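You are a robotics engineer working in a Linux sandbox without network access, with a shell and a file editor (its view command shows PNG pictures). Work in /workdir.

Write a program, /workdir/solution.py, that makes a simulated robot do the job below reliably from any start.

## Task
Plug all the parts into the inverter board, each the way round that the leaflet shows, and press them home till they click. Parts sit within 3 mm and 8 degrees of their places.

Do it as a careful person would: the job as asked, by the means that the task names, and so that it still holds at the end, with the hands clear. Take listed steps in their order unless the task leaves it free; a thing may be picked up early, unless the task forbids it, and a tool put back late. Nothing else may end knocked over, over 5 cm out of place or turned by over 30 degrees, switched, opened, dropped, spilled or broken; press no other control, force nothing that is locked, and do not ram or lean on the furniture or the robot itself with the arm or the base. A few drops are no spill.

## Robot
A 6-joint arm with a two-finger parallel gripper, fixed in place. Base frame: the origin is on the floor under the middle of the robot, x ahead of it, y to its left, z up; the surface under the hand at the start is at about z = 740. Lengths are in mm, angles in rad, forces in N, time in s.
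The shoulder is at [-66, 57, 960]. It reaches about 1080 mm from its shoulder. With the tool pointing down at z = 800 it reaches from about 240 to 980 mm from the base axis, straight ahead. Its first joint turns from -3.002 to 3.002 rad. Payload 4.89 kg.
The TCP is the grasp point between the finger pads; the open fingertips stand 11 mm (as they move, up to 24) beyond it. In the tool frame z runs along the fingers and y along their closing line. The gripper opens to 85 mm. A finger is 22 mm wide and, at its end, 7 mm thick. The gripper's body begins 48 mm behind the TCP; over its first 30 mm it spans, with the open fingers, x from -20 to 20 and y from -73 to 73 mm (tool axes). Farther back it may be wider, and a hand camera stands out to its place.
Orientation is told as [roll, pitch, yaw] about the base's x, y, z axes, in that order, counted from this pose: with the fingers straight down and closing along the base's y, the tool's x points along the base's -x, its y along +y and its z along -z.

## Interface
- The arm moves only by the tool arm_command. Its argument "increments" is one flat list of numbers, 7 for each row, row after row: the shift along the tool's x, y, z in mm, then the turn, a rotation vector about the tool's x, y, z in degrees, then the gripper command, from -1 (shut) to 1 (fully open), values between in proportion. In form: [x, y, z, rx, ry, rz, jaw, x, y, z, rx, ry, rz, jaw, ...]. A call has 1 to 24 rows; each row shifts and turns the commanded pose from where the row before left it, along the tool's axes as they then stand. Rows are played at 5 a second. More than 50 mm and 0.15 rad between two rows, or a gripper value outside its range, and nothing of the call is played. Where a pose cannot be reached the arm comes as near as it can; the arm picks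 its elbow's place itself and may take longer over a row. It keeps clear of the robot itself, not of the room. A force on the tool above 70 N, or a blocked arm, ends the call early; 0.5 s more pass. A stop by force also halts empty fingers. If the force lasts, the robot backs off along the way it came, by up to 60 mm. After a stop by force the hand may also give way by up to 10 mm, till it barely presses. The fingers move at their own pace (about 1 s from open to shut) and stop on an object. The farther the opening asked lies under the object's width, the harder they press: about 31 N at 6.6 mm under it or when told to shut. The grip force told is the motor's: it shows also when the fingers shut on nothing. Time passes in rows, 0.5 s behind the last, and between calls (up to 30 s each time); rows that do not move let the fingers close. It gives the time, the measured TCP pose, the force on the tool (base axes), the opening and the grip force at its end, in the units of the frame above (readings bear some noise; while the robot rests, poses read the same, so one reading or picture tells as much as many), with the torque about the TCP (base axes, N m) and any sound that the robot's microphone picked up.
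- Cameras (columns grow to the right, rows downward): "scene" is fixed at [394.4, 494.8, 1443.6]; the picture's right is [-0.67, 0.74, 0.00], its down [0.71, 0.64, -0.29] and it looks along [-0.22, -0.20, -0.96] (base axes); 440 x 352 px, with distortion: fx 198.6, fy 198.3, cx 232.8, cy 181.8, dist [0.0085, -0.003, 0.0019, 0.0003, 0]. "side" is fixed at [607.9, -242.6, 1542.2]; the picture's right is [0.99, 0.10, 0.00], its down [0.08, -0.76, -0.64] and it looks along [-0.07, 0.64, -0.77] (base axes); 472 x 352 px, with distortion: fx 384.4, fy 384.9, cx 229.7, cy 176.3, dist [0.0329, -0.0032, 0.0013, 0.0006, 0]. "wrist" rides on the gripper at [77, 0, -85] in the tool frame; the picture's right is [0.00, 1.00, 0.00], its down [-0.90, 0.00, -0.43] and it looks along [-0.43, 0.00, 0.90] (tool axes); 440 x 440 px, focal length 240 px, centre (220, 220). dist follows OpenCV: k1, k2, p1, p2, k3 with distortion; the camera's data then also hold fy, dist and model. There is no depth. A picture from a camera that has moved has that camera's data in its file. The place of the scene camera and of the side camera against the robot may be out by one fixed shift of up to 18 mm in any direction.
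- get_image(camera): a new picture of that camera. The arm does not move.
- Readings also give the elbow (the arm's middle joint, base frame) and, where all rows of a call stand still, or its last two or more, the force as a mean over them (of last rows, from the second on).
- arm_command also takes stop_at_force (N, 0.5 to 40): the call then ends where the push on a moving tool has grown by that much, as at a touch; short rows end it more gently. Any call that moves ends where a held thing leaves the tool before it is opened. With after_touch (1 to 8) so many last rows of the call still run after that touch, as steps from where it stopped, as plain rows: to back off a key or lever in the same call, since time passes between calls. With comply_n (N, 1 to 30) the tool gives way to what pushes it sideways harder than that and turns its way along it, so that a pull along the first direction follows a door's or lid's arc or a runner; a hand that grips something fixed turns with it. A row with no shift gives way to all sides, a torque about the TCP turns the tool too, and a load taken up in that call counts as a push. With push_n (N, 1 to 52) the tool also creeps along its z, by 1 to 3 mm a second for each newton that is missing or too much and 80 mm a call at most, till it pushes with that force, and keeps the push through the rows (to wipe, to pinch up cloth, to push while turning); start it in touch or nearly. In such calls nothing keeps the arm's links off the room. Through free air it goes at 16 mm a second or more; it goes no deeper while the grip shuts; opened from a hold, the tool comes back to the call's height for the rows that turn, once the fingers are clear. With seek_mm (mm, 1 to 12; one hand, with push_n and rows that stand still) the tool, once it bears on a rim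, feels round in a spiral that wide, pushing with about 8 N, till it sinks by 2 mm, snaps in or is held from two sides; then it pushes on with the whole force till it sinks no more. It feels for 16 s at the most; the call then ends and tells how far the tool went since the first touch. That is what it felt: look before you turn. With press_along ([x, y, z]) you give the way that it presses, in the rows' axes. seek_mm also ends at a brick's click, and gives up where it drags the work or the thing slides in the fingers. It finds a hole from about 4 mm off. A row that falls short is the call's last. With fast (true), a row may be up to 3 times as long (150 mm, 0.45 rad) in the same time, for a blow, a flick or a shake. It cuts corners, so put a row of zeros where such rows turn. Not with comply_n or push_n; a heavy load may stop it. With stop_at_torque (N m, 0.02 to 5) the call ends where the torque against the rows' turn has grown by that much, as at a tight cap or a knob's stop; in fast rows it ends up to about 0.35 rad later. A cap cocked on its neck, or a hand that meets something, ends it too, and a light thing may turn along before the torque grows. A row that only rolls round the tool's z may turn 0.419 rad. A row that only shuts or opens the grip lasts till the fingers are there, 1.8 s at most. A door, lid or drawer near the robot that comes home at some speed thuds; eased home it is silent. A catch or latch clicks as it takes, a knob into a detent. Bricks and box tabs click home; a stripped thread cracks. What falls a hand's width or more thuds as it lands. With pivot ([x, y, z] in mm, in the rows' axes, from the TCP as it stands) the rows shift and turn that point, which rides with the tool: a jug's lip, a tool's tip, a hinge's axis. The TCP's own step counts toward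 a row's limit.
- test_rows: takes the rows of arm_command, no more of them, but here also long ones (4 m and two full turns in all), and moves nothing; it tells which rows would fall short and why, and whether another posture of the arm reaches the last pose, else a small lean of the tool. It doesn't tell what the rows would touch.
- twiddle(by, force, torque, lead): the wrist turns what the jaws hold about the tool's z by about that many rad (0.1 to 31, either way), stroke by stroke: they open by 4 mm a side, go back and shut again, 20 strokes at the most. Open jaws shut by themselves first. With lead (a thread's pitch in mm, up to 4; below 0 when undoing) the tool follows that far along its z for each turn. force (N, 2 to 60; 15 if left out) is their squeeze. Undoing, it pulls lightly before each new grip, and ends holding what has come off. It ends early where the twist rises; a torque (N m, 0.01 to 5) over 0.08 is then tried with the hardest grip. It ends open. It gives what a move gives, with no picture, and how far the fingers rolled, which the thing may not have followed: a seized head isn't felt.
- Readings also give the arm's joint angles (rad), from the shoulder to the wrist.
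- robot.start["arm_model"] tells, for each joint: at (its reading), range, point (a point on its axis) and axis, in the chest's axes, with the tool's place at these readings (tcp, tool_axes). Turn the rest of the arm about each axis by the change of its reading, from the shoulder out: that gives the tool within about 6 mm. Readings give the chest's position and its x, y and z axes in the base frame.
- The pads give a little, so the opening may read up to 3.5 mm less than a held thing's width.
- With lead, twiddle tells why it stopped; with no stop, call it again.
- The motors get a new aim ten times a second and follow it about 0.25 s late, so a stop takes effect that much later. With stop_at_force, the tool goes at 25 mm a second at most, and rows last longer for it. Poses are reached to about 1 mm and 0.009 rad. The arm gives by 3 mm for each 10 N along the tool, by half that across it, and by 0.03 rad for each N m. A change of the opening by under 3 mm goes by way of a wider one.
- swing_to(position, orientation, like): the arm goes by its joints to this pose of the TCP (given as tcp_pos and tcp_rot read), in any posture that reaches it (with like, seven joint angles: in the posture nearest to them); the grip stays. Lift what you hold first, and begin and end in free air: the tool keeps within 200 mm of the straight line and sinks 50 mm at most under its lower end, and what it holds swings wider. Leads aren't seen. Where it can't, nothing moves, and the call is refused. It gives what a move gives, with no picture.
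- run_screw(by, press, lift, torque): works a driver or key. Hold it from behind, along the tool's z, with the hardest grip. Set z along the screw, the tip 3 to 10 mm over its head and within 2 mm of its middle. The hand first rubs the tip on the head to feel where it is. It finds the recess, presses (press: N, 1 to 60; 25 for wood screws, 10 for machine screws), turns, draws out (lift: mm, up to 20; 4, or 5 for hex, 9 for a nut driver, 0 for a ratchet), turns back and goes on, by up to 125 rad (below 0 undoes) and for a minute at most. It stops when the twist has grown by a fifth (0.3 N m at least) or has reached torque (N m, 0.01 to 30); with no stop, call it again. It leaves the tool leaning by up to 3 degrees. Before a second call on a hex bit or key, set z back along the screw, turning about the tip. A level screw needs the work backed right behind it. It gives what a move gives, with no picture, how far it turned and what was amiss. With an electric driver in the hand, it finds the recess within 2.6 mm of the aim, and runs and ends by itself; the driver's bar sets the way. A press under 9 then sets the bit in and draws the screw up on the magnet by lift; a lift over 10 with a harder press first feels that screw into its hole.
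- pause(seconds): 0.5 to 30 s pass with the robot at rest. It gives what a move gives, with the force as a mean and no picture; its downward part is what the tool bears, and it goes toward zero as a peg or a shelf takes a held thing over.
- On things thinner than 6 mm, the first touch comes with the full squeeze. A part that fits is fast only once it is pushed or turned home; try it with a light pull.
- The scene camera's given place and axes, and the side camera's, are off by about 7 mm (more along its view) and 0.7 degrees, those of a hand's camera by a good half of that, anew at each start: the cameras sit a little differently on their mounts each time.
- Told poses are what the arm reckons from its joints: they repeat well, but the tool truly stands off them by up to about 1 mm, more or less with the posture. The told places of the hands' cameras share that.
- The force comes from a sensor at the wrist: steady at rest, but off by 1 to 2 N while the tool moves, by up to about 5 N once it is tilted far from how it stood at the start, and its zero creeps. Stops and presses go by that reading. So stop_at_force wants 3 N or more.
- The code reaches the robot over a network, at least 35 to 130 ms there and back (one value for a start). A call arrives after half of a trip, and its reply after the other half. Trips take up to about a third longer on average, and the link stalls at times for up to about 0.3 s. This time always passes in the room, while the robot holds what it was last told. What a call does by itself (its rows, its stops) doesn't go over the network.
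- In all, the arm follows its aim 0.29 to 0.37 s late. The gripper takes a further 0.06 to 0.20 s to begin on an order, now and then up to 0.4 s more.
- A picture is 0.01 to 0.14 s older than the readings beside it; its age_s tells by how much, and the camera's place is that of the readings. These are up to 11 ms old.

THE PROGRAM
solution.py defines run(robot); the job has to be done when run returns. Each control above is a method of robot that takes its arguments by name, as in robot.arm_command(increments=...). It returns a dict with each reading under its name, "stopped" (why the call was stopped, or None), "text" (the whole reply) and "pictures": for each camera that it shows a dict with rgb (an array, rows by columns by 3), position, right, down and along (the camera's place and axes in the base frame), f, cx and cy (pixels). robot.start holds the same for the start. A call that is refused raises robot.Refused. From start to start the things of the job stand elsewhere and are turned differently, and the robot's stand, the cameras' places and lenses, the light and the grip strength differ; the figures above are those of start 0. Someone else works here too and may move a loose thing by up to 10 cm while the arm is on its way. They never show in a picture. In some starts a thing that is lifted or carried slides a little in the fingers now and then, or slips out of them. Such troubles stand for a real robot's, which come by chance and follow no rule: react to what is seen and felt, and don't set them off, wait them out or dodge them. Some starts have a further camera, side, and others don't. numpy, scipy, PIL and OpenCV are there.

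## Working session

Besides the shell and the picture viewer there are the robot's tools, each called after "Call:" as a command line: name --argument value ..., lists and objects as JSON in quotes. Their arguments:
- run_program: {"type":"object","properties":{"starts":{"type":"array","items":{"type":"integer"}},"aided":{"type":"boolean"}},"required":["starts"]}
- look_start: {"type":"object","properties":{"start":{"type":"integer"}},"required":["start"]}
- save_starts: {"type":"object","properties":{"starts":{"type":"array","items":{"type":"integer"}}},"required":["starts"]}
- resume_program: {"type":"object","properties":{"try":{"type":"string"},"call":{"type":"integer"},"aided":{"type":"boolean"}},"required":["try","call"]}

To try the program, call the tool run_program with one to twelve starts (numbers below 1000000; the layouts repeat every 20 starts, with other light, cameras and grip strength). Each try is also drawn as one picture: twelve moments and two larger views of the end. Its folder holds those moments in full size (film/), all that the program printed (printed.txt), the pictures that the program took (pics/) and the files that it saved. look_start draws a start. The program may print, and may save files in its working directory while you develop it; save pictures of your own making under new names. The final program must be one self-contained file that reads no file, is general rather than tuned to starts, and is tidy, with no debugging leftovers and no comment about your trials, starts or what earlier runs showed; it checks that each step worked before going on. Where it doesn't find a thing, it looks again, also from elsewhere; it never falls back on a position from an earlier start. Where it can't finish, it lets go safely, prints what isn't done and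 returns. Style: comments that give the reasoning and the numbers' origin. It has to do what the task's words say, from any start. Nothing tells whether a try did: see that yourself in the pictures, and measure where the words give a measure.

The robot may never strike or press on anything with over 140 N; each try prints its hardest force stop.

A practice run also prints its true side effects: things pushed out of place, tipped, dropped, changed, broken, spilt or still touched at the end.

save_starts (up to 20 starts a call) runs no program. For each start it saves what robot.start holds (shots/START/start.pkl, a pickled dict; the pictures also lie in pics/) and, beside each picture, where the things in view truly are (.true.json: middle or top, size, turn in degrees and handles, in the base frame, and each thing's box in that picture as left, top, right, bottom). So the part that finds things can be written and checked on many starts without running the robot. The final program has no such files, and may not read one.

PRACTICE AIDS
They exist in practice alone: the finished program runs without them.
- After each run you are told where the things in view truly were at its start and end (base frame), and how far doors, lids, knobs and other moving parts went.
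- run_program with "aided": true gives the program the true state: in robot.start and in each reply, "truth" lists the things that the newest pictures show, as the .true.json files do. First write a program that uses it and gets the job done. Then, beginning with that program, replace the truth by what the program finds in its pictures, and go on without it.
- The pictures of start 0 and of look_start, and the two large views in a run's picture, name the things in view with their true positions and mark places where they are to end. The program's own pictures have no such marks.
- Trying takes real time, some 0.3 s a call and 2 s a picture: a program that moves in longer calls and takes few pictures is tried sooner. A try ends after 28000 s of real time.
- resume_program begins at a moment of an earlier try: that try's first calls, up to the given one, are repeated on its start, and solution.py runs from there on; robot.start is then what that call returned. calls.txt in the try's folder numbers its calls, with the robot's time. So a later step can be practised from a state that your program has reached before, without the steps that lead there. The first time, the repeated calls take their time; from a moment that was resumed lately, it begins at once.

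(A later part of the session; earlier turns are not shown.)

```bash
cd /workdir && ls runs/028_start44 runs/028_start44/film && cp solution.py solution_v4_10of10.py && rm -rf src_v4 && cp -r src src_v4 && cat src/d_things.py
```

```text
runs/028_start44:
calls.txt
film
film.png
pics
printed.txt
solution.py

runs/028_start44/film:
00_0s.png
01_42s.png
02_94s.png
03_134s.png
04_186s.png
05_262s.png
06_356s.png
07_502s.png
08_689s.png
09_899s.png
10_999s.png
11_1163s.png

# ======================================================================================
# The kit. Sizes are measured from close pictures, and from the fingers' opening on the parts.
#
# The board's frame has x along its long side, toward the relay; y toward the leaflet; z up from
# the mat. A part's frame stands in the middle of its body's underside and, once the part is
# seated the way round that the leaflet shows, has the board's axes: the capacitor's stripe
# toward +x, the cards' chips and the terminals' wire holes toward -y, the relay's bar and the
# wide end of the sensor's wedge toward -x.
# ======================================================================================

PCB_TOP, MAT_THICKNESS = 30.5, 8.0
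MAT = ((-390, 390), (-115, 250))
TABLE = ((-600, 600), (-370, 465))


class Kind:
    """A kind of part.

    seats: where its sockets are, with their size, the height of their tops and their paint.
    nests: the black holders on the mat that fit it, each with its turn in degrees.
    grips: where the pads may bear: closing axis, ranges of x, y and z, what it costs, and the
    frame that these are told in if that is not the part's.
    A keyed part's pins fit one way round only; a reversible part is right either way round.
    """

    def __init__(self, name, prisms, seats, socket, nests, grips, keyed=False, reversible=False):
        self.name, self.shape, self.keyed, self.reversible = name, Shape(prisms), keyed, reversible
        self.paint, self.round = prisms[0].paint, prisms[0].smooth and prisms[0].axes[2, 2] == 1
        self.pin_length, self.height = -self.shape.corners[:, 2].min(), self.shape.corners[:, 2].max()
        self.grips = grips
        width, depth, top, paint = socket
        self.seats = [pose(None, (x, y, top)) for x, y in seats]
        self.sockets = [box(span(width, x), span(depth, y), (PCB_TOP - 1, top), paint) for x, y in seats]
        # A nest is a copy of the socket, 1.5 mm larger, without the top millimetre's lead-in.
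        top -= PCB_TOP + 0.9
        self.nests = [pose(turn(Z, degrees), (x, y, top)) for x, y, degrees in nests]
        self.nest_boxes = [box(span((depth if degrees else width) + 1.5, x),
                               span((width if degrees else depth) + 1.5, y), (-1, top), "black")
                           for x, y, degrees in nests]

    def marked(self):
        """Which points of the fine skin lie on the body, but differ from its main paint."""
        skin, _ = self.shape.skin(1.2)
        on_body = Shape(self.shape.solids[:1]).gap(skin[:, :3] - 0.7 * skin[:, 3:6]) < 0
        plain = np.isin(skin[:, 7], (PAINT[self.paint], PAINT["print"], PAINT["any"]))
        return on_body & (skin[:, 2] > 1) & ~plain

    def lying(self):
        """The turns that lay the part on each of its sides."""
        return [turn(X, 90) @ turn(Z, roll) for roll in range(0, 360, 45 if self.round else 90)]

    def rests(self):
        """The turns in which it may be found: upright, upside down, on a side, or propped."""
        turns = [np.eye(3), turn(X, 180), *self.lying]
        blocks = self.shape.blocks
        weight_at = np.average(blocks[:, :3], axis=0, weights=blocks[:, 12:15].prod(1))
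        faces = ConvexHull(self.shape.corners).equations
        for normal, offset in zip(faces[:, :3], faces[:, 3]):
            foot = weight_at - (normal @ weight_at + offset) * normal
            stable = (faces[:, :3] @ foot + faces[:, 3]).max() < 0.01
            if stable and all(R[2] @ normal > -0.88 for R in turns):
                turns.append(turn(np.cross(normal, -Z), np.degrees(np.arccos(-normal[2]))))
        return turns


def pins(places, length, width=1.4, depth=1.4):
    return [box(span(width, x), span(depth), (-length, 0), "metal", crisp=width > 5) for x in places]


def card(name, paint, width, height, chip, lamp, tabs, **more):
    chip_x, chip_z = chip
    prisms = [box(span(width), span(1.6), (0, height), paint),
              box(chip_x, (-10.2, -0.8), chip_z, "black", bevel=0.4),
              box(lamp[0], (-4.2, -0.8), lamp[1], "any", crisp=False),
              *[box(span(w, x), span(1.6), (-8, 0), "gold") for x, w in tabs]]
    return Kind(name, prisms, grips=[(Y, chip_x, (-10.2, 0.8), chip_z, 0),
                                     (X, span(width), span(1.6), (0, height), 2),
                                     (X, chip_x, (-10.2, -0.8), chip_z, 2),
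                                     (Z, chip_x, (-10.2, -0.8), chip_z, 4)], keyed=True, **more)


def block_grips(width, depth, height, pin_length):
    """Across either pair of sides; or, only to move the part, from its top to its pins' ends."""
    return [(X, span(width), span(depth), (0, height), 0.2),
            (Y, span(width), span(depth), (0, height), 0),
            (Z, span(width - 8), span(2), (-pin_length, height), 4)]


def ring_grip(degrees, reach, cost):
    """Through the middle of the choke's ring, aslant: to its far side, or on to a pin's end."""
    return X, (-19, reach), span(12), span(2.6), cost, pose(turn(Y, degrees), 23.3 * Z)


def terminal(name, paint, width, screws, **more):
    prisms = [box(span(width), span(16.7), (0, 20.8), paint, bevel=0.7),
              *[box(span(6, x), span(6), (-8.5, 0), paint, bevel=0.5) for x in screws],
              *[mark(circle(2.85, x, 0, 10), 21.1, "metal") for x in screws],
              *[mark(rectangle(span(6.6, x), (6, 14)), -8.55, "black", "y", -1) for x in screws]]
    return Kind(name, prisms, grips=block_grips(width, 16.7, 20.8, 8.5), **more)


# In the order of the leaflet's steps.
KINDS = [
    card("gate driver card", "purple", 35.8, 34.2, chip=((-14.9, 6.2), (15.5, 32.3)),
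         lamp=((9.7, 15.1), (21.2, 29.3)), tabs=((-7.2, 16.5), (10.5, 9.2)),
         seats=[(-24, 58), (26, 58), (-24, 13), (26, 13)], socket=(40.2, 9.2, 41, "black"),
         nests=[(-270, 120, 0), (-200, 120, 0), (200, 120, 0), (270, 120, 0)]),
    Kind("capacitor",
         [Prism(circle(14.85, count=30), 0, 40.1, "navy", bevel=1, smooth=True,
                sides=["white"] * 2 + ["navy"] * 25 + ["white"] * 3),
          *pins((-5, 5), 6), mark(circle(11.5, count=20), 40.3, "metal"),
          mark(rectangle((11.1, 14.4), span(11.4)), 40.6, "white")],
         seats=[(-94, -36), (-94, 11), (-94, 58)], socket=(26.2, 22.2, 38, "black"),
         nests=[(-200, 50, 0), (-270, 50, 90), (-340, 50, 0)],
         grips=[(X, span(30), span(1), (1, 39), 0), (Z, span(11), span(1.4), (-6, 40.1), 4)]),
    Kind("current sensor",
         [box(span(29.8), span(13.4), (0, 27.4), "blue", bevel=0.7), *pins((-9, 3, 9), 6.6),
          mark([(-9.5, -4.6), (10, -0.9), (10, 0.9), (-9.5, 4.6)], 27.7, "white")],
         seats=[(95, 8)], socket=(30.4, 14.4, 39, "white"), nests=[(270, 50, 90)],
         grips=block_grips(29.8, 13.4, 27.4, 6.6), keyed=True),
    Kind("ring choke",
         [Prism(circle(17.9, 0, 23.3, 30), -6.4, 6.4, "copper", "y", bevel=1.5, smooth=True),
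          box(span(35.7), span(19.6), (0, 4.7), "black", bevel=0.5), *pins((-12, 12), 6.6),
          *[mark(circle(9.2, 0, 23.3, 16), 6.4 * side, "any", "y", side) for side in (-1, 1)]],
         seats=[(95, 55)], socket=(36.4, 20.4, 39, "white"), nests=[(340, 50, 0)],
         grips=[(Y, span(26), span(16), (11, 38), 0), ring_grip(0, 19, 0.2),
                *[ring_grip(side * 15, 19, 2) for side in (-1, 1)],
                *[ring_grip(degrees, 32.4, 6) for degrees in (67, 113)]],
         reversible=True),
    card("control card", "red", 60, 40.6, chip=((-25, 10.4), (20.2, 37.9)),
         lamp=((18.4, 23.5), (27.6, 35.7)), tabs=((-9.4, 34.4), (19.4, 13.1)),
         seats=[(4, -28)], socket=(64.2, 9.2, 41, "black"), nests=[(210, -15, 0)]),
    Kind("relay",
         [box(span(28.8), span(25.8), (0, 25.4), "black", bevel=0.7),
          *pins((-8,), 8.6, 5, 1), *pins((3, 9.5), 8.6, 2.8, 1),
          mark(rectangle((-12.7, -6), span(22.5)), 25.7, "white"),
          mark(rectangle((-4, 12.5), span(19)), 25.7, "print", crisp=False)],
         seats=[(100, -36)], socket=(32.3, 26.3, 41, "grey"), nests=[(200, 50, 0)],
         grips=block_grips(28.8, 25.8, 25.4, 8.6), keyed=True),
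    Kind("fuse",
         [box(span(28.8), span(6.6), (0, 18.6), "yellow", bevel=0.5),
          box(span(28.8), span(8.6), (18.5, 22), "yellow", bevel=0.5), *pins((-8, 8), 11.6, 8.3)],
         seats=[(-45, -68), (0, -68)], socket=(34.2, 12.3, 44, "black"),
         nests=[(-200, -15, 0), (-270, -15, 90)],
         grips=[(X, span(28.8), span(6.6), (0, 22), 0), (Y, span(28.8), span(8.6), (18.5, 22), 0),
                (Z, span(22), span(1.4), (-11.6, 22), 4)], reversible=True),
    terminal("green terminal block", "green", 30.5, (-10.2, 0, 10.2), seats=[(55, -72)],
             socket=(34.9, 14.4, 41, "green"), nests=[(300, -15, 0)]),
    terminal("orange terminal block", "orange", 20.2, (-5.1, 5.1), seats=[(-112, -73)],
             socket=(24.7, 14.4, 41, "orange"), nests=[(-340, -15, 0)]),
]


def board_prisms():
    heat_sink = box(span(270), span(170), (-1, PCB_TOP - 1.5), "grey", crisp=False)
    pcb = box(span(270), span(170), (PCB_TOP - 1.6, PCB_TOP), "pcb")
    # White bars beside the capacitors' sockets show where the stripes go.
    bars = [mark(rectangle((-77.8, -69.3), span(22.5, y)), PCB_TOP, "white") for y in (-36, 11, 58)]
    return [heat_sink, pcb, *bars, *[p for kind in KINDS for p in kind.sockets + kind.nest_boxes]]


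BOARD = Shape(board_prisms(), edge_spacing=4.0)
# The mat has black sides, and black lettering in one corner.
MAT_SHAPE = Shape([box(*MAT, (-MAT_THICKNESS, 0), "mat"),
                   box(MAT[0], span(0.2, MAT[1][0]), (-MAT_THICKNESS, 0), "black"),
                   box(MAT[0], span(0.2, MAT[1][1]), (-MAT_THICKNESS, 0), "black"),
                   box(span(0.2, MAT[0][0]), MAT[1], (-MAT_THICKNESS, 0), "black"),
                   box(span(0.2, MAT[0][1]), MAT[1], (-MAT_THICKNESS, 0), "black"),
                   box((-378, -285), (-110, -96), (-1, 0), "black")])
# The table stands in a corner of the room. Nothing lower than its top is of use to the arm.
TABLE_SHAPE = Shape([box(span(4000), span(4000), (-300, -MAT_THICKNESS), "table")])
WALLS = Shape([box(span(4000), (TABLE[1][1], 900), (-MAT_THICKNESS, 1500), "any"),
               box((TABLE[0][1], 1100), span(4000), (-MAT_THICKNESS, 1500), "any")])
# The leaflet, 420 by 325 mm, stands just behind the mat and leans back by 28 degrees.
LEAFLET = Shape([box(span(422), (0, 80), (-10, 328), "any")])
GROUND_SHAPES = [(MAT_SHAPE, pose()), (TABLE_SHAPE, pose())]
FIXTURES = [(BOARD, pose()), (WALLS, pose()), (LEAFLET, pose(turn(X, -28.3), (0, 253, -MAT_THICKNESS)))]

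# ======================================================================================
# The hand and the arm, as balls
# ======================================================================================

FULL_OPENING, PAD_WIDTH, PAD_LENGTH = 85.0, 22.0, 37.5
# The wrist camera in the tool's frame, as the robot tells it: right, down, along, place.
MOUNT = pose(np.array([[0, 1, 0], [-0.9028, 0, -0.43], [-0.43, 0, 0.9028]]).T, (76.9, 0, -83.6))


def fingertip(opening):
    """How far the fingertips stand beyond the TCP: they swing on links of 57.5 mm."""
    return math.sqrt(57.5 ** 2 - (37 - (85.4 - opening) / 2) ** 2) - 33


def balls(x, y, z, radius):
    """Balls that fill a box, as rows of middle and radius."""
    def spread(low, high):
        inner = max(high - low - 2 * radius, 0)
        return (low + high) / 2 + np.linspace(-0.5, 0.5, math.ceil(inner / (1.6 * radius)) + 1) * inner

    return np.array([(*p, radius) for p in itertools.product(spread(*x), spread(*y), spread(*z))])


def rod(a, b, radius):
    count = math.ceil(np.linalg.norm(np.subtract(b, a)) / (1.2 * radius)) + 1
    return np.c_[np.linspace(a, b, count), np.full(count, radius)]


# A finger, with y counted out from the pad's face and z from its tip: the tip's corners, the
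# pad, the stiffener behind it, the knuckle.
FINGER = np.vstack([[(x, y, 0, 0) for x in (-11, -5.5, 0, 5.5, 11) for y in (0, 7.5)],
                    balls((-11, 11), (0, 7.5), (-12, 0), 2),
                    balls((-11, 11), (0, 7.5), (-39, -10), 3.75),
                    balls((-8, 8), (6, 14), (-38, -7), 4),
                    balls((-12, 12), (10, 22), (-42, -29), 6),
                    balls((-14, 14), (0, 32), (-58, -37), 7)])
# Palm, motor, coupling and force sensor; the camera with its strut; the box on the other side.
PALM = np.vstack([balls((-24, 24), (-38, 38), (-100, -62), 13), rod((0, 0, -108), (0, 0, -205), 43),
                  balls((66, 104), (-18, 18), (-114, -76), 10), rod((40, 0, -125), (80, 0, -105), 10),
                  balls((-54.5, -33), (-17.5, 17.5), (-120.5, -81.5), 6)])


@functools.lru_cache(maxsize=None)
def hand_balls(opening):
    """The hand at an opening, in the tool's frame; the fingers' balls come first."""
    half, tip = opening / 2, fingertip(opening)
    crank = math.radians(-11 + 46 * (1 - opening / FULL_OPENING))
    elbow = (30.6 + 32 * math.cos(crank), -83.5 + 32 * math.sin(crank))
    links = np.vstack([rod((x, 13, -77.5), (x, half + 7.5, tip - 44.5), 7) for x in (-13, 0, 13)] +
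                      [rod((x, *elbow), (x, half + 25.5, tip - 51), 8) for x in (-6, 6)] +
                      [rod((x, *elbow), (x, 30.6, -83.5), 9) for x in (-6, 6)])
    finger, mirror = FINGER + (0, half, tip, 0), (1, -1, 1, 1)
    return np.vstack([finger, finger * mirror, links, links * mirror, PALM])


def arm_balls(q):
    """The wrist's housings and the forearm at these joint angles, in the base's frame."""
    elbow, first, second, third = chain(q)[1]
    return np.vstack([rod(elbow, first, 52), rod(first, second, 60), rod(second, third, 60)])
```

View /workdir/runs/028_start44/film.png

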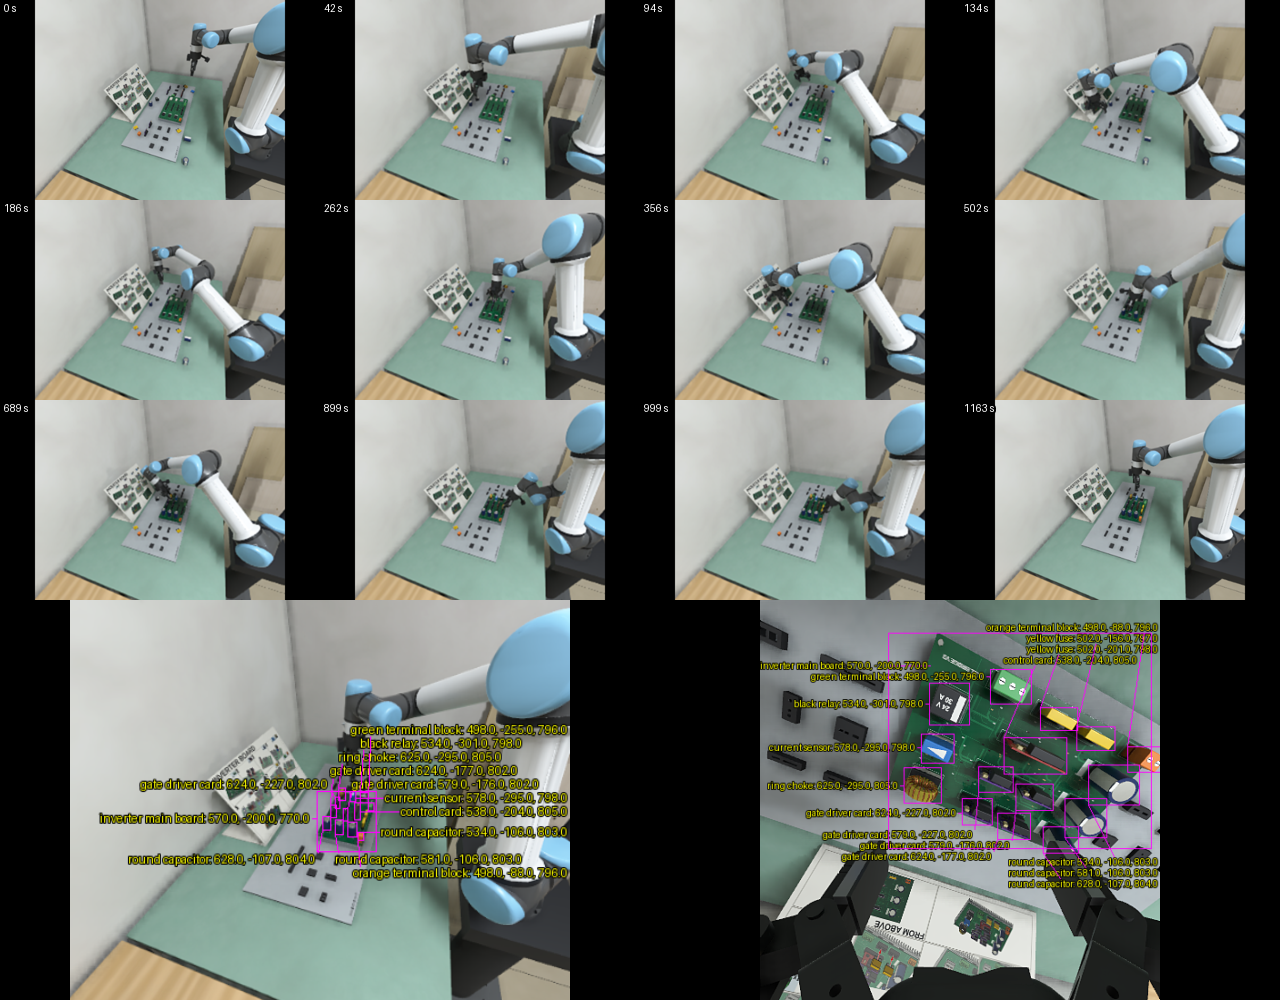

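Call:
run_program --starts '[50,51,52,53,54,55,56,57,58,59]'

```text
start 50: the program ran to its end; ended at 1003 s after 512 calls; force stops 0; side effects: none; picture: runs/029_start50/film.png
truly, at the start (base frame, mm): gate driver card middle [519.0, 520.0, 771.0], turned -45.0 degrees; gate driver card middle [470.0, 569.0, 771.0], turned -45.0 degrees; gate driver card middle [802.0, 237.0, 771.0], turned -45.0 degrees; gate driver card middle [852.0, 187.0, 771.0], turned -45.0 degrees; round capacitor middle [382.0, 390.0, 771.0], turned -103.0 degrees; round capacitor middle [624.0, 526.0, 771.0], turned 91.0 degrees; round capacitor middle [555.0, 550.0, 771.0], turned 125.0 degrees; ring choke middle [897.0, 273.0, 757.0], turned 16.0 degrees; current sensor middle [716.0, 17.0, 755.0], turned 176.0 degrees; control card middle [714.0, 134.0, 774.0], turned -45.0 degrees; black relay middle [780.0, -94.0, 757.0], turned -22.0 degrees; yellow fuse middle [296.0, 582.0, 748.0], turned -78.0 degrees; yellow fuse middle [492.0, 490.0, 755.0], turned 167.0 degrees; orange terminal block middle [248.0, 499.0, 763.0], turned 32.0 degrees; green terminal block middle [714.0, 181.0, 756.0], turned -58.0 degrees; inverter main board middle [580.0, 297.0, 770.0], turned -45.0 degrees
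truly, at the end (base frame, mm): gate driver card middle [636.0, 317.0, 802.0], turned -45.0 degrees; gate driver card middle [605.0, 285.0, 802.0], turned -45.0 degrees; gate driver card middle [569.0, 320.0, 803.0], turned -45.0 degrees; gate driver card middle [601.0, 352.0, 802.0], turned -45.0 degrees; round capacitor middle [521.0, 371.0, 803.0], turned -45.0 degrees; round capacitor middle [488.0, 338.0, 804.0], turned -45.0 degrees; round capacitor middle [554.0, 404.0, 803.0], turned -45.0 degrees; ring choke middle [686.0, 269.0, 805.0], turned -45.0 degrees; current sensor middle [653.0, 236.0, 799.0], turned -45.0 degrees; control card middle [560.0, 271.0, 805.0], turned -45.0 degrees; black relay middle [625.0, 201.0, 799.0], turned -45.0 degrees; yellow fuse middle [500.0, 281.0, 797.0], turned 135.0 degrees; yellow fuse middle [532.0, 249.0, 797.0], turned 135.0 degrees; orange terminal block middle [450.0, 325.0, 796.0], turned -45.0 degrees; green terminal block middle [569.0, 208.0, 796.0], turned -45.0 degrees; inverter kit board middle [622.0, 340.0, 750.0], turned -45.0 degrees
capacitor: the capacitor is not where it was; looking again.
All parts are plugged in.

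start 51: the program ran to its end; ended at 1060 s after 518 calls; force stops 0; side effects: none; picture: runs/029_start51/film.png
truly, at the start (base frame, mm): gate driver card middle [626.0, 555.0, 771.0], turned -45.0 degrees; gate driver card middle [576.0, 605.0, 771.0], turned -45.0 degrees; gate driver card middle [908.0, 272.0, 771.0], turned -45.0 degrees; gate driver card middle [958.0, 223.0, 771.0], turned -45.0 degrees; round capacitor middle [706.0, 537.0, 771.0], turned 139.0 degrees; round capacitor middle [672.0, 581.0, 771.0], turned -46.0 degrees; round capacitor middle [321.0, 571.0, 755.0], turned -125.0 degrees; ring choke middle [776.0, 139.0, 757.0], turned -33.0 degrees; current sensor middle [818.0, 394.0, 755.0], turned -38.0 degrees; control card middle [820.0, 170.0, 774.0], turned -45.0 degrees; black relay middle [744.0, 466.0, 765.0], turned -107.0 degrees; yellow fuse middle [487.0, 392.0, 752.0], turned -56.0 degrees; yellow fuse middle [432.0, 498.0, 752.0], turned 109.0 degrees; orange terminal block middle [459.0, 678.0, 755.0], turned 7.0 degrees; green terminal block middle [881.0, 71.0, 763.0], turned -27.0 degrees
truly, at the end (base frame, mm): gate driver card middle [742.0, 352.0, 802.0], turned -45.0 degrees; gate driver card middle [710.0, 320.0, 802.0], turned -45.0 degrees; gate driver card middle [676.0, 355.0, 803.0], turned -45.0 degrees; gate driver card middle [707.0, 387.0, 802.0], turned -45.0 degrees; round capacitor middle [627.0, 407.0, 804.0], turned -45.0 degrees; round capacitor middle [661.0, 440.0, 803.0], turned -45.0 degrees; round capacitor middle [594.0, 374.0, 803.0], turned -45.0 degrees; ring choke middle [792.0, 304.0, 805.0], turned 135.0 degrees; current sensor middle [759.0, 271.0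, 798.0], turned -45.0 degrees; control card middle [666.0, 307.0, 805.0], turned -45.0 degrees; black relay middle [732.0, 236.0, 798.0], turned -45.0 degrees; yellow fuse middle [606.0, 316.0, 797.0], turned 135.0 degrees; yellow fuse middle [638.0, 284.0, 798.0], turned 135.0 degrees; orange terminal block middle [556.0, 361.0, 796.0], turned -45.0 degrees; green terminal block middle [675.0, 243.0, 795.0], turned -45.0 degrees; inverter main board middle [686.0, 332.0, 770.0], turned -45.0 degrees
fuse: the fuse has moved; looking again.
fuse: the fuse is not where it was; looking again.
All parts are plugged in.

start 52: the program ran to its end; ended at 1169 s after 577 calls; force stops 0; side effects: none; picture: runs/029_start52/film.png
truly, at the start (base frame, mm): gate driver card middle [555.0, 626.0, 771.0], turned -45.0 degrees; gate driver card middle [505.0, 675.0, 771.0], turned -45.0 degrees; gate driver card middle [838.0, 343.0, 771.0], turned -45.0 degrees; gate driver card middle [887.0, 293.0, 771.0], turned -45.0 degrees; round capacitor middle [394.0, 472.0, 771.0], turned 132.0 degrees; round capacitor middle [729.0, 474.0, 771.0], turned -39.0 degrees; round capacitor middle [392.0, 776.0, 755.0], turned 49.0 degrees; ring choke middle [943.0, 149.0, 753.0], turned 62.0 degrees; current sensor middle [824.0, 393.0, 755.0], turned -109.0 degrees; control card middle [749.0, 240.0, 774.0], turned -45.0 degrees; black relay middle [463.0, 343.0, 754.0], turned 41.0 degrees; yellow fuse middle [586.0, 665.0, 752.0], turned -138.0 degrees; yellow fuse middle [559.0, 689.0, 752.0], turned -144.0 degrees; orange terminal block middle [390.0, 537.0, 763.0], turned 42.0 degrees; green terminal block middle [697.0, 211.0, 763.0], turned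 140.0 degrees; inverter main board middle [615.0, 403.0, 770.0], turned -45.0 degrees
truly, at the end (base frame, mm): gate driver card middle [672.0, 422.0, 802.0], turned -45.0 degrees; gate driver card middle [640.0, 391.0, 803.0], turned -45.0 degrees; gate driver card middle [605.0, 426.0, 802.0], turned -45.0 degrees; gate driver card middle [636.0, 458.0, 802.0], turned -45.0 degrees; round capacitor middle [590.0, 511.0, 804.0], turned -45.0 degrees; round capacitor middle [557.0, 478.0, 803.0], turned -45.0 degrees; round capacitor middle [524.0, 444.0, 803.0], turned -45.0 degrees; ring choke middle [721.0, 375.0, 805.0], turned 135.0 degrees; current sensor middle [688.0, 342.0, 798.0], turned -45.0 degrees; control card middle [595.0, 377.0, 805.0], turned -45.0 degrees; black relay middle [661.0, 307.0, 798.0], turned -45.0 degrees; yellow fuse middle [535.0, 387.0, 797.0], turned 135.0 degrees; yellow fuse middle [567.0, 355.0, 797.0], turned 135.0 degrees; orange terminal block middle [485.0, 431.0, 796.0], turned -45.0 degrees; green terminal block middle [604.0, 314.0, 796.0], turned -45.0 degrees; inverter main board middle [615.0, 403.0, 770.0], turned -45.0 degrees
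All parts are plugged in.

start 53: the program ran to its end; ended at 1158 s after 599 calls; force stops 0; side effects: none; picture: runs/029_start53/film.png
truly, at the start (base frame, mm): gate driver card middle [520.0, 520.0, 771.0], turned -45.0 degrees; gate driver card middle [470.0, 569.0, 771.0], turned -45.0 degrees; gate driver card middle [802.0, 237.0, 771.0], turned -45.0 degrees; gate driver card middle [852.0, 187.0, 771.0], turned -45.0 degrees; round capacitor middle [649.0, 453.0, 771.0], turned 31.0 degrees; round capacitor middle [726.0, 436.0, 771.0], turned -77.0 degrees; round capacitor middle [288.0, 436.0, 771.0], turned -146.0 degrees; ring choke middle [857.0, 324.0, 757.0], turned 155.0 degrees; current sensor middle [696.0, 93.0, 755.0], turned 171.0 degrees; control card middle [714.0, 134.0, 774.0], turned -45.0 degrees; black relay middle [661.0, 518.0, 765.0], turned -61.0 degrees; yellow fuse middle [590.0, 482.0, 752.0], turned 178.0 degrees; yellow fuse middle [266.0, 598.0, 744.0], turned 105.0 degrees; orange terminal block middle [406.0, 416.0, 763.0], turned -105.0 degrees; green terminal block middle [759.0, 302.0, 763.0], turned 164.0 degrees; inverter main board middle [580.0, 297.0, 770.0], turned -45.0 degrees
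truly, at the end (base frame, mm): gate driver card middle [636.0, 316.0, 802.0], turned -45.0 degrees; gate driver card middle [604.0, 284.0, 802.0], turned -45.0 degrees; gate driver card middle [569.0, 320.0, 802.0], turned -45.0 degrees; gate driver card middle [601.0, 352.0, 802.0], turned -45.0 degrees; round capacitor middle [488.0, 338.0, 803.0], turned -45.0 degrees; round capacitor middle [521.0, 372.0, 803.0], turned -45.0 degrees; round capacitor middle [554.0, 405.0, 804.0], turned -45.0 degrees; ring choke middle [686.0, 269.0, 805.0], turned 135.0 degrees; current sensor middle [653.0, 236.0, 799.0], turned -45.0 degrees; control card middle [560.0, 271.0, 806.0], turned -45.0 degrees; black relay middle [625.0, 201.0, 798.0], turned -45.0 degrees; yellow fuse middle [532.0, 249.0, 797.0], turned 135.0 degrees; yellow fuse middle [500.0, 281.0, 797.0], turned 135.0 degrees; orange terminal block middle [450.0, 325.0, 796.0], turned -45.0 degrees; green terminal block middle [568.0, 208.0, 796.0], turned -45.0 degrees; inverter main board middle [580.0, 297.0, 770.0], turned -45.0 degrees
capacitor: the capacitor is not where it was; looking again.
ring choke: the arm was stopped (stopped in row 14: the held thing left the tool; the commanded pose is now the measured one); looking again.
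ring choke: the arm was stopped (stopped in row 9: the held thing left the tool; the commanded pose is now the measured one); looking again.
All parts are plugged in.

start 54: the program ran to its end; ended at 1156 s after 584 calls; force stops 0; side effects: none; picture: runs/029_start54/film.png
truly, at the start (base frame, mm): gate driver card middle [685.0, 0.0, 771.0], turned -90.0 degrees; gate driver card middle [685.0, 70.0, 771.0], turned -90.0 degrees; gate driver card middle [685.0, -400.0, 771.0], turned -90.0 degrees; gate driver card middle [685.0, -470.0, 771.0], turned -90.0 degrees; round capacitor middle [679.0, 247.0, 763.0], turned 9.0 degrees; round capacitor middle [507.0, 124.0, 771.0], turned -75.0 degrees; round capacitor middle [727.0, 2.0, 771.0], turned -103.0 degrees; ring choke middle [472.0, -542.0, 757.0], turned -8.0 degrees; current sensor middle [604.0, -627.0, 747.0], turned 115.0 degrees; control card middle [550.0, -410.0, 774.0], turned -90.0 degrees; black relay middle [492.0, -363.0, 765.0], turned -178.0 degrees; yellow fuse middle [700.0, -58.0, 752.0], turned -115.0 degrees; yellow fuse middle [510.0, 208.0, 747.0], turned 54.0 degrees; orange terminal block middle [465.0, 41.0, 763.0], turned -17.0 degrees; green terminal block middle [484.0, -440.0, 763.0], turned 92.0 degrees; inverter main board middle [570.0, -200.0, 770.0], turned -90.0 degrees
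truly, at the end (base frame, mm): gate driver card middle [624.0, -226.0, 802.0], turned -90.0 degrees; gate driver card middle [579.0, -226.0, 802.0], turned -90.0 degrees; gate driver card middle [579.0, -176.0, 802.0], turned -90.0 degrees; gate driver card middle [624.0, -176.0, 802.0], turned -90.0 degrees; round capacitor middle [581.0, -106.0, 803.0], turned -90.0 degrees; round capacitor middle [628.0, -106.0, 803.0], turned -90.0 degrees; round capacitor middle [534.0, -106.0, 803.0], turned -90.0 degrees; ring choke middle [625.0, -295.0, 805.0], turned 90.0 degrees; current sensor middle [578.0, -295.0, 798.0], turned -90.0 degrees; control card middle [538.0, -204.0, 805.0], turned -90.0 degrees; black relay middle [534.0, -300.0, 798.0], turned -90.0 degrees; yellow fuse middle [502.0, -200.0, 797.0], turned 90.0 degrees; yellow fuse middle [502.0, -155.0, 797.0], turned 90.0 degrees; orange terminal block middle [497.0, -88.0, 796.0], turned -90.0 degrees; green terminal block middle [499.0, -255.0, 796.0], turned -90.0 degrees; inverter kit board middle [630.0, -200.0, 750.0], turned -90.0 degrees
capacitor: the arm was stopped (stopped in row 16: the held thing left the tool; the commanded pose is now the measured one); looking again.
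capacitor: the capacitor could not be lined up; looking again.
All parts are plugged in.

start 55: the program ran to its end; ended at 3063 s after 1527 calls; force stops 0; side effects: none; picture: runs/029_start55/film.png
truly, at the start (base frame, mm): gate driver card middle [520.0, 590.0, 771.0], turned -45.0 degrees; gate driver card middle [470.0, 640.0, 771.0], turned -45.0 degrees; gate driver card middle [802.0, 307.0, 771.0], turned -45.0 degrees; gate driver card middle [852.0, 258.0, 771.0], turned -45.0 degrees; round capacitor middle [772.0, 458.0, 771.0], turned 163.0 degrees; round capacitor middle [620.0, 620.0, 771.0], turned 94.0 degrees; round capacitor middle [320.0, 695.0, 763.0], turned 44.0 degrees; ring choke middle [652.0, 196.0, 757.0], turned -179.0 degrees; current sensor middle [903.0, 125.0, 753.0], turned 97.0 degrees; control card middle [714.0, 205.0, 774.0], turned -45.0 degrees; black relay middle [895.0, 335.0, 765.0], turned 166.0 degrees; yellow fuse middle [641.0, 466.0, 752.0], turned -137.0 degrees; yellow fuse middle [591.0, 542.0, 752.0], turned 79.0 degrees; orange terminal block middle [343.0, 481.0, 763.0], turned 8.0 degrees; green terminal block middle [852.0, 368.0, 763.0], turned -23.0 degrees; inverter main board middle [580.0, 368.0, 770.0], turned -45.0 degrees
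truly, at the end (base frame, mm): gate driver card middle [636.0, 387.0, 802.0], turned -45.0 degrees; gate driver card middle [605.0, 355.0, 802.0], turned -45.0 degrees; gate driver card middle [570.0, 390.0, 803.0], turned -45.0 degrees; gate driver card middle [601.0, 423.0, 802.0], turned -45.0 degrees; round capacitor middle [488.0, 409.0, 803.0], turned -45.0 degrees; round capacitor middle [521.0, 442.0, 804.0], turned -45.0 degrees; round capacitor middle [555.0, 475.0, 804.0], turned -45.0 degrees; ring choke middle [686.0, 340.0, 805.0], turned 135.0 degrees; current sensor middle [653.0, 306.0, 799.0], turned -45.0 degrees; control card middle [560.0, 342.0, 805.0], turned -45.0 degrees; black relay middle [626.0, 271.0, 798.0], turned -45.0 degrees; yellow fuse middle [641.0, 468.0, 752.0], turned -143.0 degrees; yellow fuse middle [500.0, 351.0, 797.0], turned 135.0 degrees; orange terminal block middle [450.0, 396.0, 795.0], turned -45.0 degrees; green terminal block middle [569.0, 279.0, 796.0], turned -45.0 degrees; inverter main board middle [580.0, 368.0, 770.0], turned -45.0 degrees
Not plugged in: 1 x fuse

start 56: the program ran to its end; ended at 1047 s after 528 calls; force stops 0; side effects: none; picture: runs/029_start56/film.png
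truly, at the start (base frame, mm): gate driver card middle [100.0, 685.0, 771.0], turned 0.0 degrees; gate driver card middle [30.0, 685.0, 771.0], turned 0.0 degrees; gate driver card middle [500.0, 685.0, 771.0], turned 0.0 degrees; gate driver card middle [570.0, 685.0, 771.0], turned 0.0 degrees; round capacitor middle [64.0, 417.0, 755.0], turned 18.0 degrees; round capacitor middle [-150.0, 660.0, 763.0], turned -69.0 degrees; round capacitor middle [58.0, 776.0, 771.0], turned -88.0 degrees; ring choke middle [499.0, 740.0, 757.0], turned -10.0 degrees; current sensor middle [683.0, 528.0, 755.0], turned 28.0 degrees; control card middle [510.0, 550.0, 774.0], turned 0.0 degrees; black relay middle [224.0, 735.0, 765.0], turned -115.0 degrees; yellow fuse middle [3.0, 762.0, 752.0], turned 174.0 degrees; yellow fuse middle [127.0, 761.0, 752.0], turned -56.0 degrees; orange terminal block middle [-146.0, 570.0, 755.0], turned -2.0 degrees; green terminal block middle [336.0, 705.0, 763.0], turned -116.0 degrees; inverter main board middle [300.0, 570.0, 770.0], turned 0.0 degrees
truly, at the end (base frame, mm): gate driver card middle [326.0, 624.0, 802.0], turned 0.0 degrees; gate driver card middle [327.0, 579.0, 803.0], turned 0.0 degrees; gate driver card middle [276.0, 578.0, 802.0], turned 0.0 degrees; gate driver card middle [276.0, 623.0, 802.0], turned 0.0 degrees; round capacitor middle [206.0, 581.0, 803.0], turned 0.0 degrees; round capacitor middle [206.0, 534.0, 804.0], turned 0.0 degrees; round capacitor middle [207.0, 628.0, 803.0], turned 0.0 degrees; ring choke middle [396.0, 625.0, 805.0], turned 0.0 degrees; current sensor middle [395.0, 578.0, 799.0], turned 0.0 degrees; control card middle [304.0, 537.0, 805.0], turned 0.0 degrees; black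 relay middle [401.0, 534.0, 798.0], turned 0.0 degrees; yellow fuse middle [300.0, 502.0, 797.0], turned -180.0 degrees; yellow fuse middle [255.0, 502.0, 797.0], turned -180.0 degrees; orange terminal block middle [188.0, 498.0, 795.0], turned 0.0 degrees; green terminal block middle [355.0, 500.0, 796.0], turned 0.0 degrees; inverter main board middle [300.0, 570.0, 770.0], turned 0.0 degrees
capacitor: the capacitor has moved; looking again.
capacitor: the capacitor is not where it was; looking again.
All parts are plugged in.

start 57: the program ran to its end; ended at 1268 s after 630 calls; force stops 0; side effects: none; picture: runs/029_start57/film.png
truly, at the start (base frame, mm): gate driver card middle [100.0, 635.0, 771.0], turned 0.0 degrees; gate driver card middle [30.0, 635.0, 771.0], turned 0.0 degrees; gate driver card middle [500.0, 635.0, 771.0], turned 0.0 degrees; gate driver card middle [570.0, 635.0, 771.0], turned 0.0 degrees; round capacitor middle [424.0, 655.0, 771.0], turned 169.0 degrees; round capacitor middle [-51.0, 460.0, 771.0], turned 2.0 degrees; round capacitor middle [-43.0, 362.0, 755.0], turned 8.0 degrees; ring choke middle [578.0, 415.0, 757.0], turned -42.0 degrees; current sensor middle [578.0, 463.0, 755.0], turned 31.0 degrees; control card middle [510.0, 500.0, 774.0], turned 0.0 degrees; black relay middle [748.0, 438.0, 757.0], turned 63.0 degrees; yellow fuse middle [267.0, 676.0, 752.0], turned 14.0 degrees; yellow fuse middle [172.0, 634.0, 752.0], turned 159.0 degrees; orange terminal block middle [12.0, 449.0, 763.0], turned 151.0 degrees; green terminal block middle [559.0, 681.0, 763.0], turned -19.0 degrees
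truly, at the end (base frame, mm): gate driver card middle [327.0, 574.0, 802.0], turned 0.0 degrees; gate driver card middle [276.0, 529.0, 802.0], turned 0.0 degrees; gate driver card middle [326.0, 529.0, 802.0], turned 0.0 degrees; gate driver card middle [276.0, 574.0, 802.0], turned 0.0 degrees; round capacitor middle [206.0, 578.0, 803.0], turned 0.0 degrees; round capacitor middle [206.0, 531.0, 803.0], turned 0.0 degrees; round capacitor middle [206.0, 484.0, 803.0], turned 0.0 degrees; ring choke middle [395.0, 575.0, 805.0], turned 0.0 degrees; current sensor middle [395.0, 528.0, 798.0], turned 0.0 degrees; control card middle [304.0, 488.0, 805.0], turned 0.0 degrees; black relay middle [400.0, 484.0, 798.0], turned 0.0 degrees; yellow fuse middle [300.0, 452.0, 797.0], turned 180.0 degrees; yellow fuse middle [255.0, 452.0, 797.0], turned 180.0 degrees; orange terminal block middle [188.0, 448.0, 796.0], turned 0.0 degrees; green terminal block middle [355.0, 449.0, 795.0], turned 0.0 degrees; inverter main board middle [300.0, 520.0, 770.0], turned 0.0 degrees
gate driver card: the capacitor beside it is not where it was; looking again.
capacitor: the arm was stopped (stopped in row 8: the held thing left the tool; the commanded pose is now the measured one); looking again.
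All parts are plugged in.

start 58: the program ran to its end; ended at 1048 s after 512 calls; force stops 0; side effects: none; picture: runs/029_start58/film.png
truly, at the start (base frame, mm): gate driver card middle [685.0, -50.0, 771.0], turned -90.0 degrees; gate driver card middle [685.0, 20.0, 771.0], turned -90.0 degrees; gate driver card middle [685.0, -450.0, 771.0], turned -90.0 degrees; gate driver card middle [685.0, -520.0, 771.0], turned -90.0 degrees; round capacitor middle [518.0, 174.0, 755.0], turned -11.0 degrees; round capacitor middle [514.0, 74.0, 771.0], turned -3.0 degrees; round capacitor middle [785.0, -96.0, 771.0], turned -3.0 degrees; ring choke middle [780.0, -390.0, 757.0], turned 47.0 degrees; current sensor middle [566.0, -672.0, 747.0], turned 92.0 degrees; control card middle [549.0, -460.0, 774.0], turned -90.0 degrees; black relay middle [772.0, -537.0, 765.0], turned 80.0 degrees; yellow fuse middle [730.0, -65.0, 752.0], turned -165.0 degrees; yellow fuse middle [470.0, 58.0, 752.0], turned 107.0 degrees; orange terminal block middle [603.0, 191.0, 755.0], turned 127.0 degrees; green terminal block middle [506.0, -566.0, 763.0], turned 135.0 degrees
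truly, at the end (base frame, mm): gate driver card middle [623.0, -276.0, 802.0], turned -90.0 degrees; gate driver card middle [578.0, -277.0, 802.0], turned -90.0 degrees; gate driver card middle [578.0, -227.0, 802.0], turned -90.0 degrees; gate driver card middle [623.0, -226.0, 802.0], turned -90.0 degrees; round capacitor middle [581.0, -157.0, 803.0], turned -90.0 degrees; round capacitor middle [628.0, -157.0, 804.0], turned -90.0 degrees; round capacitor middle [534.0, -156.0, 804.0], turned -90.0 degrees; ring choke middle [625.0, -345.0, 805.0], turned -90.0 degrees; current sensor middle [578.0, -346.0, 798.0], turned -90.0 degrees; control card middle [537.0, -255.0, 805.0], turned -90.0 degrees; black relay middle [534.0, -350.0, 798.0], turned -90.0 degrees; yellow fuse middle [502.0, -251.0, 797.0], turned 90.0 degrees; yellow fuse middle [502.0, -206.0, 797.0], turned 90.0 degrees; orange terminal block middle [497.0, -139.0, 796.0], turned -90.0 degrees; green terminal block middle [499.0, -306.0, 796.0], turned -90.0 degrees; inverter kit board middle [630.0, -250.0, 750.0], turned -90.0 degrees
All parts are plugged in.

start 59: the program ran to its end; ended at 999 s after 492 calls; force stops 0; side effects: none; picture: runs/029_start59/film.png
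truly, at the start (base frame, mm): gate driver card middle [519.0, 520.0, 771.0], turned -45.0 degrees; gate driver card middle [470.0, 569.0, 771.0], turned -45.0 degrees; gate driver card middle [802.0, 237.0, 771.0], turned -45.0 degrees; gate driver card middle [852.0, 187.0, 771.0], turned -45.0 degrees; round capacitor middle [559.0, 581.0, 771.0], turned -124.0 degrees; round capacitor middle [746.0, 434.0, 771.0], turned 24.0 degrees; round capacitor middle [580.0, 526.0, 771.0], turned -129.0 degrees; ring choke middle [833.0, 12.0, 757.0], turned 57.0 degrees; current sensor middle [738.0, 364.0, 755.0], turned -4.0 degrees; control card middle [714.0, 134.0, 774.0], turned -45.0 degrees; black relay middle [1016.0, 108.0, 757.0], turned -109.0 degrees; yellow fuse middle [648.0, 527.0, 752.0], turned 92.0 degrees; yellow fuse middle [321.0, 617.0, 747.0], turned 3.0 degrees; orange terminal block middle [359.0, 381.0, 763.0], turned -19.0 degrees; green terminal block middle [784.0, 289.0, 763.0], turned 145.0 degrees; inverter main board middle [580.0, 297.0, 770.0], turned -45.0 degrees
truly, at the end (base frame, mm): gate driver card middle [636.0, 316.0, 802.0], turned -45.0 degrees; gate driver card middle [604.0, 285.0, 802.0], turned -45.0 degrees; gate driver card middle [569.0, 320.0, 802.0], turned -45.0 degrees; gate driver card middle [601.0, 352.0, 802.0], turned -45.0 degrees; round capacitor middle [521.0, 372.0, 803.0], turned -45.0 degrees; round capacitor middle [488.0, 338.0, 803.0], turned -45.0 degrees; round capacitor middle [554.0, 405.0, 803.0], turned -45.0 degrees; ring choke middle [686.0, 269.0, 805.0], turned -45.0 degrees; current sensor middle [653.0, 236.0, 798.0], turned -45.0 degrees; control card middle [560.0, 271.0,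 805.0], turned -45.0 degrees; black relay middle [626.0, 201.0, 798.0], turned -45.0 degrees; yellow fuse middle [532.0, 249.0, 797.0], turned 135.0 degrees; yellow fuse middle [500.0, 281.0, 797.0], turned 135.0 degrees; orange terminal block middle [450.0, 325.0, 795.0], turned -45.0 degrees; green terminal block middle [569.0, 208.0, 795.0], turned -45.0 degrees; inverter main board middle [580.0, 297.0, 770.0], turned -45.0 degrees
All parts are plugged in.
```

```bash
cd /workdir && cat runs/029_start55/printed.txt; wc -l runs/029_start55/calls.txt; sed -n 380,470p runs/029_start55/calls.txt | cut -c1-200; ls -d runs/*_start15 runs/*_start35
```

```text
Not plugged in: 1 x fuse
1527 runs/029_start55/calls.txt
380 801.0 s arm_command
381 810.8 s arm_command
382 811.7 s arm_command
383 813.5 s arm_command
384 814.9 s arm_command
385 816.4 s arm_command
386 817.8 s arm_command
387 818.8 s arm_command
388 820.2 s arm_command
389 822.0 s arm_command
390 823.5 s arm_command
391 825.1 s arm_command
392 827.3 s arm_command
393 827.5 s get_image
394 832.1 s arm_command
395 832.2 s get_image
396 835.2 s arm_command
397 835.3 s get_image
398 839.6 s arm_command
399 845.2 s arm_command
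400 847.4 s arm_command
401 850.5 s arm_command
402 851.5 s arm_command
403 853.1 s arm_command
404 855.2 s arm_command
405 857.4 s arm_command
406 858.8 s arm_command
407 859.0 s get_image
408 861.8 s arm_command
409 861.9 s get_image
410 863.9 s arm_command
411 864.1 s get_image
412 867.8 s arm_command
413 867.9 s get_image
414 871.2 s arm_command
415 871.3 s get_image
416 877.2 s arm_command
417 879.8 s arm_command
418 880.0 s get_image
419 884.3 s arm_command
420 888.3 s arm_command
421 891.5 s arm_command
422 892.4 s arm_command
423 894.0 s arm_command
424 896.2 s arm_command
425 898.4 s arm_command
426 899.7 s arm_command
427 899.9 s get_image
428 903.1 s arm_command
429 903.3 s get_image
430 906.4 s arm_command
431 906.5 s get_image
432 910.5 s arm_command
433 910.7 s get_image
434 914.2 s arm_command
435 914.4 s get_image
436 919.7 s arm_command
437 919.8 s get_image
438 924.4 s arm_command
439 930.1 s arm_command
440 935.0 s arm_command
441 937.9 s arm_command
442 938.9 s arm_command
443 940.6 s arm_command
444 942.8 s arm_command
445 945.0 s arm_command
446 946.3 s arm_command
447 946.5 s get_image
448 952.3 s arm_command
449 956.8 s arm_command
450 957.0 s get_image
451 960.1 s arm_command
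452 960.2 s get_image
453 964.6 s arm_command
454 964.7 s get_image
455 969.9 s arm_command
456 970.1 s get_image
457 972.2 s arm_command
458 972.3 s get_image
459 976.1 s arm_command
460 979.1 s arm_command
461 982.0 s arm_command
462 983.0 s arm_command
463 984.2 s arm_command
464 986.4 s arm_command
465 988.5 s arm_command
466 990.1 s arm_command
467 990.3 s get_image
468 992.5 s arm_command
469 992.6 s get_image
470 994.8 s arm_command
runs/013_start15
runs/014_start15
runs/022_start35
```

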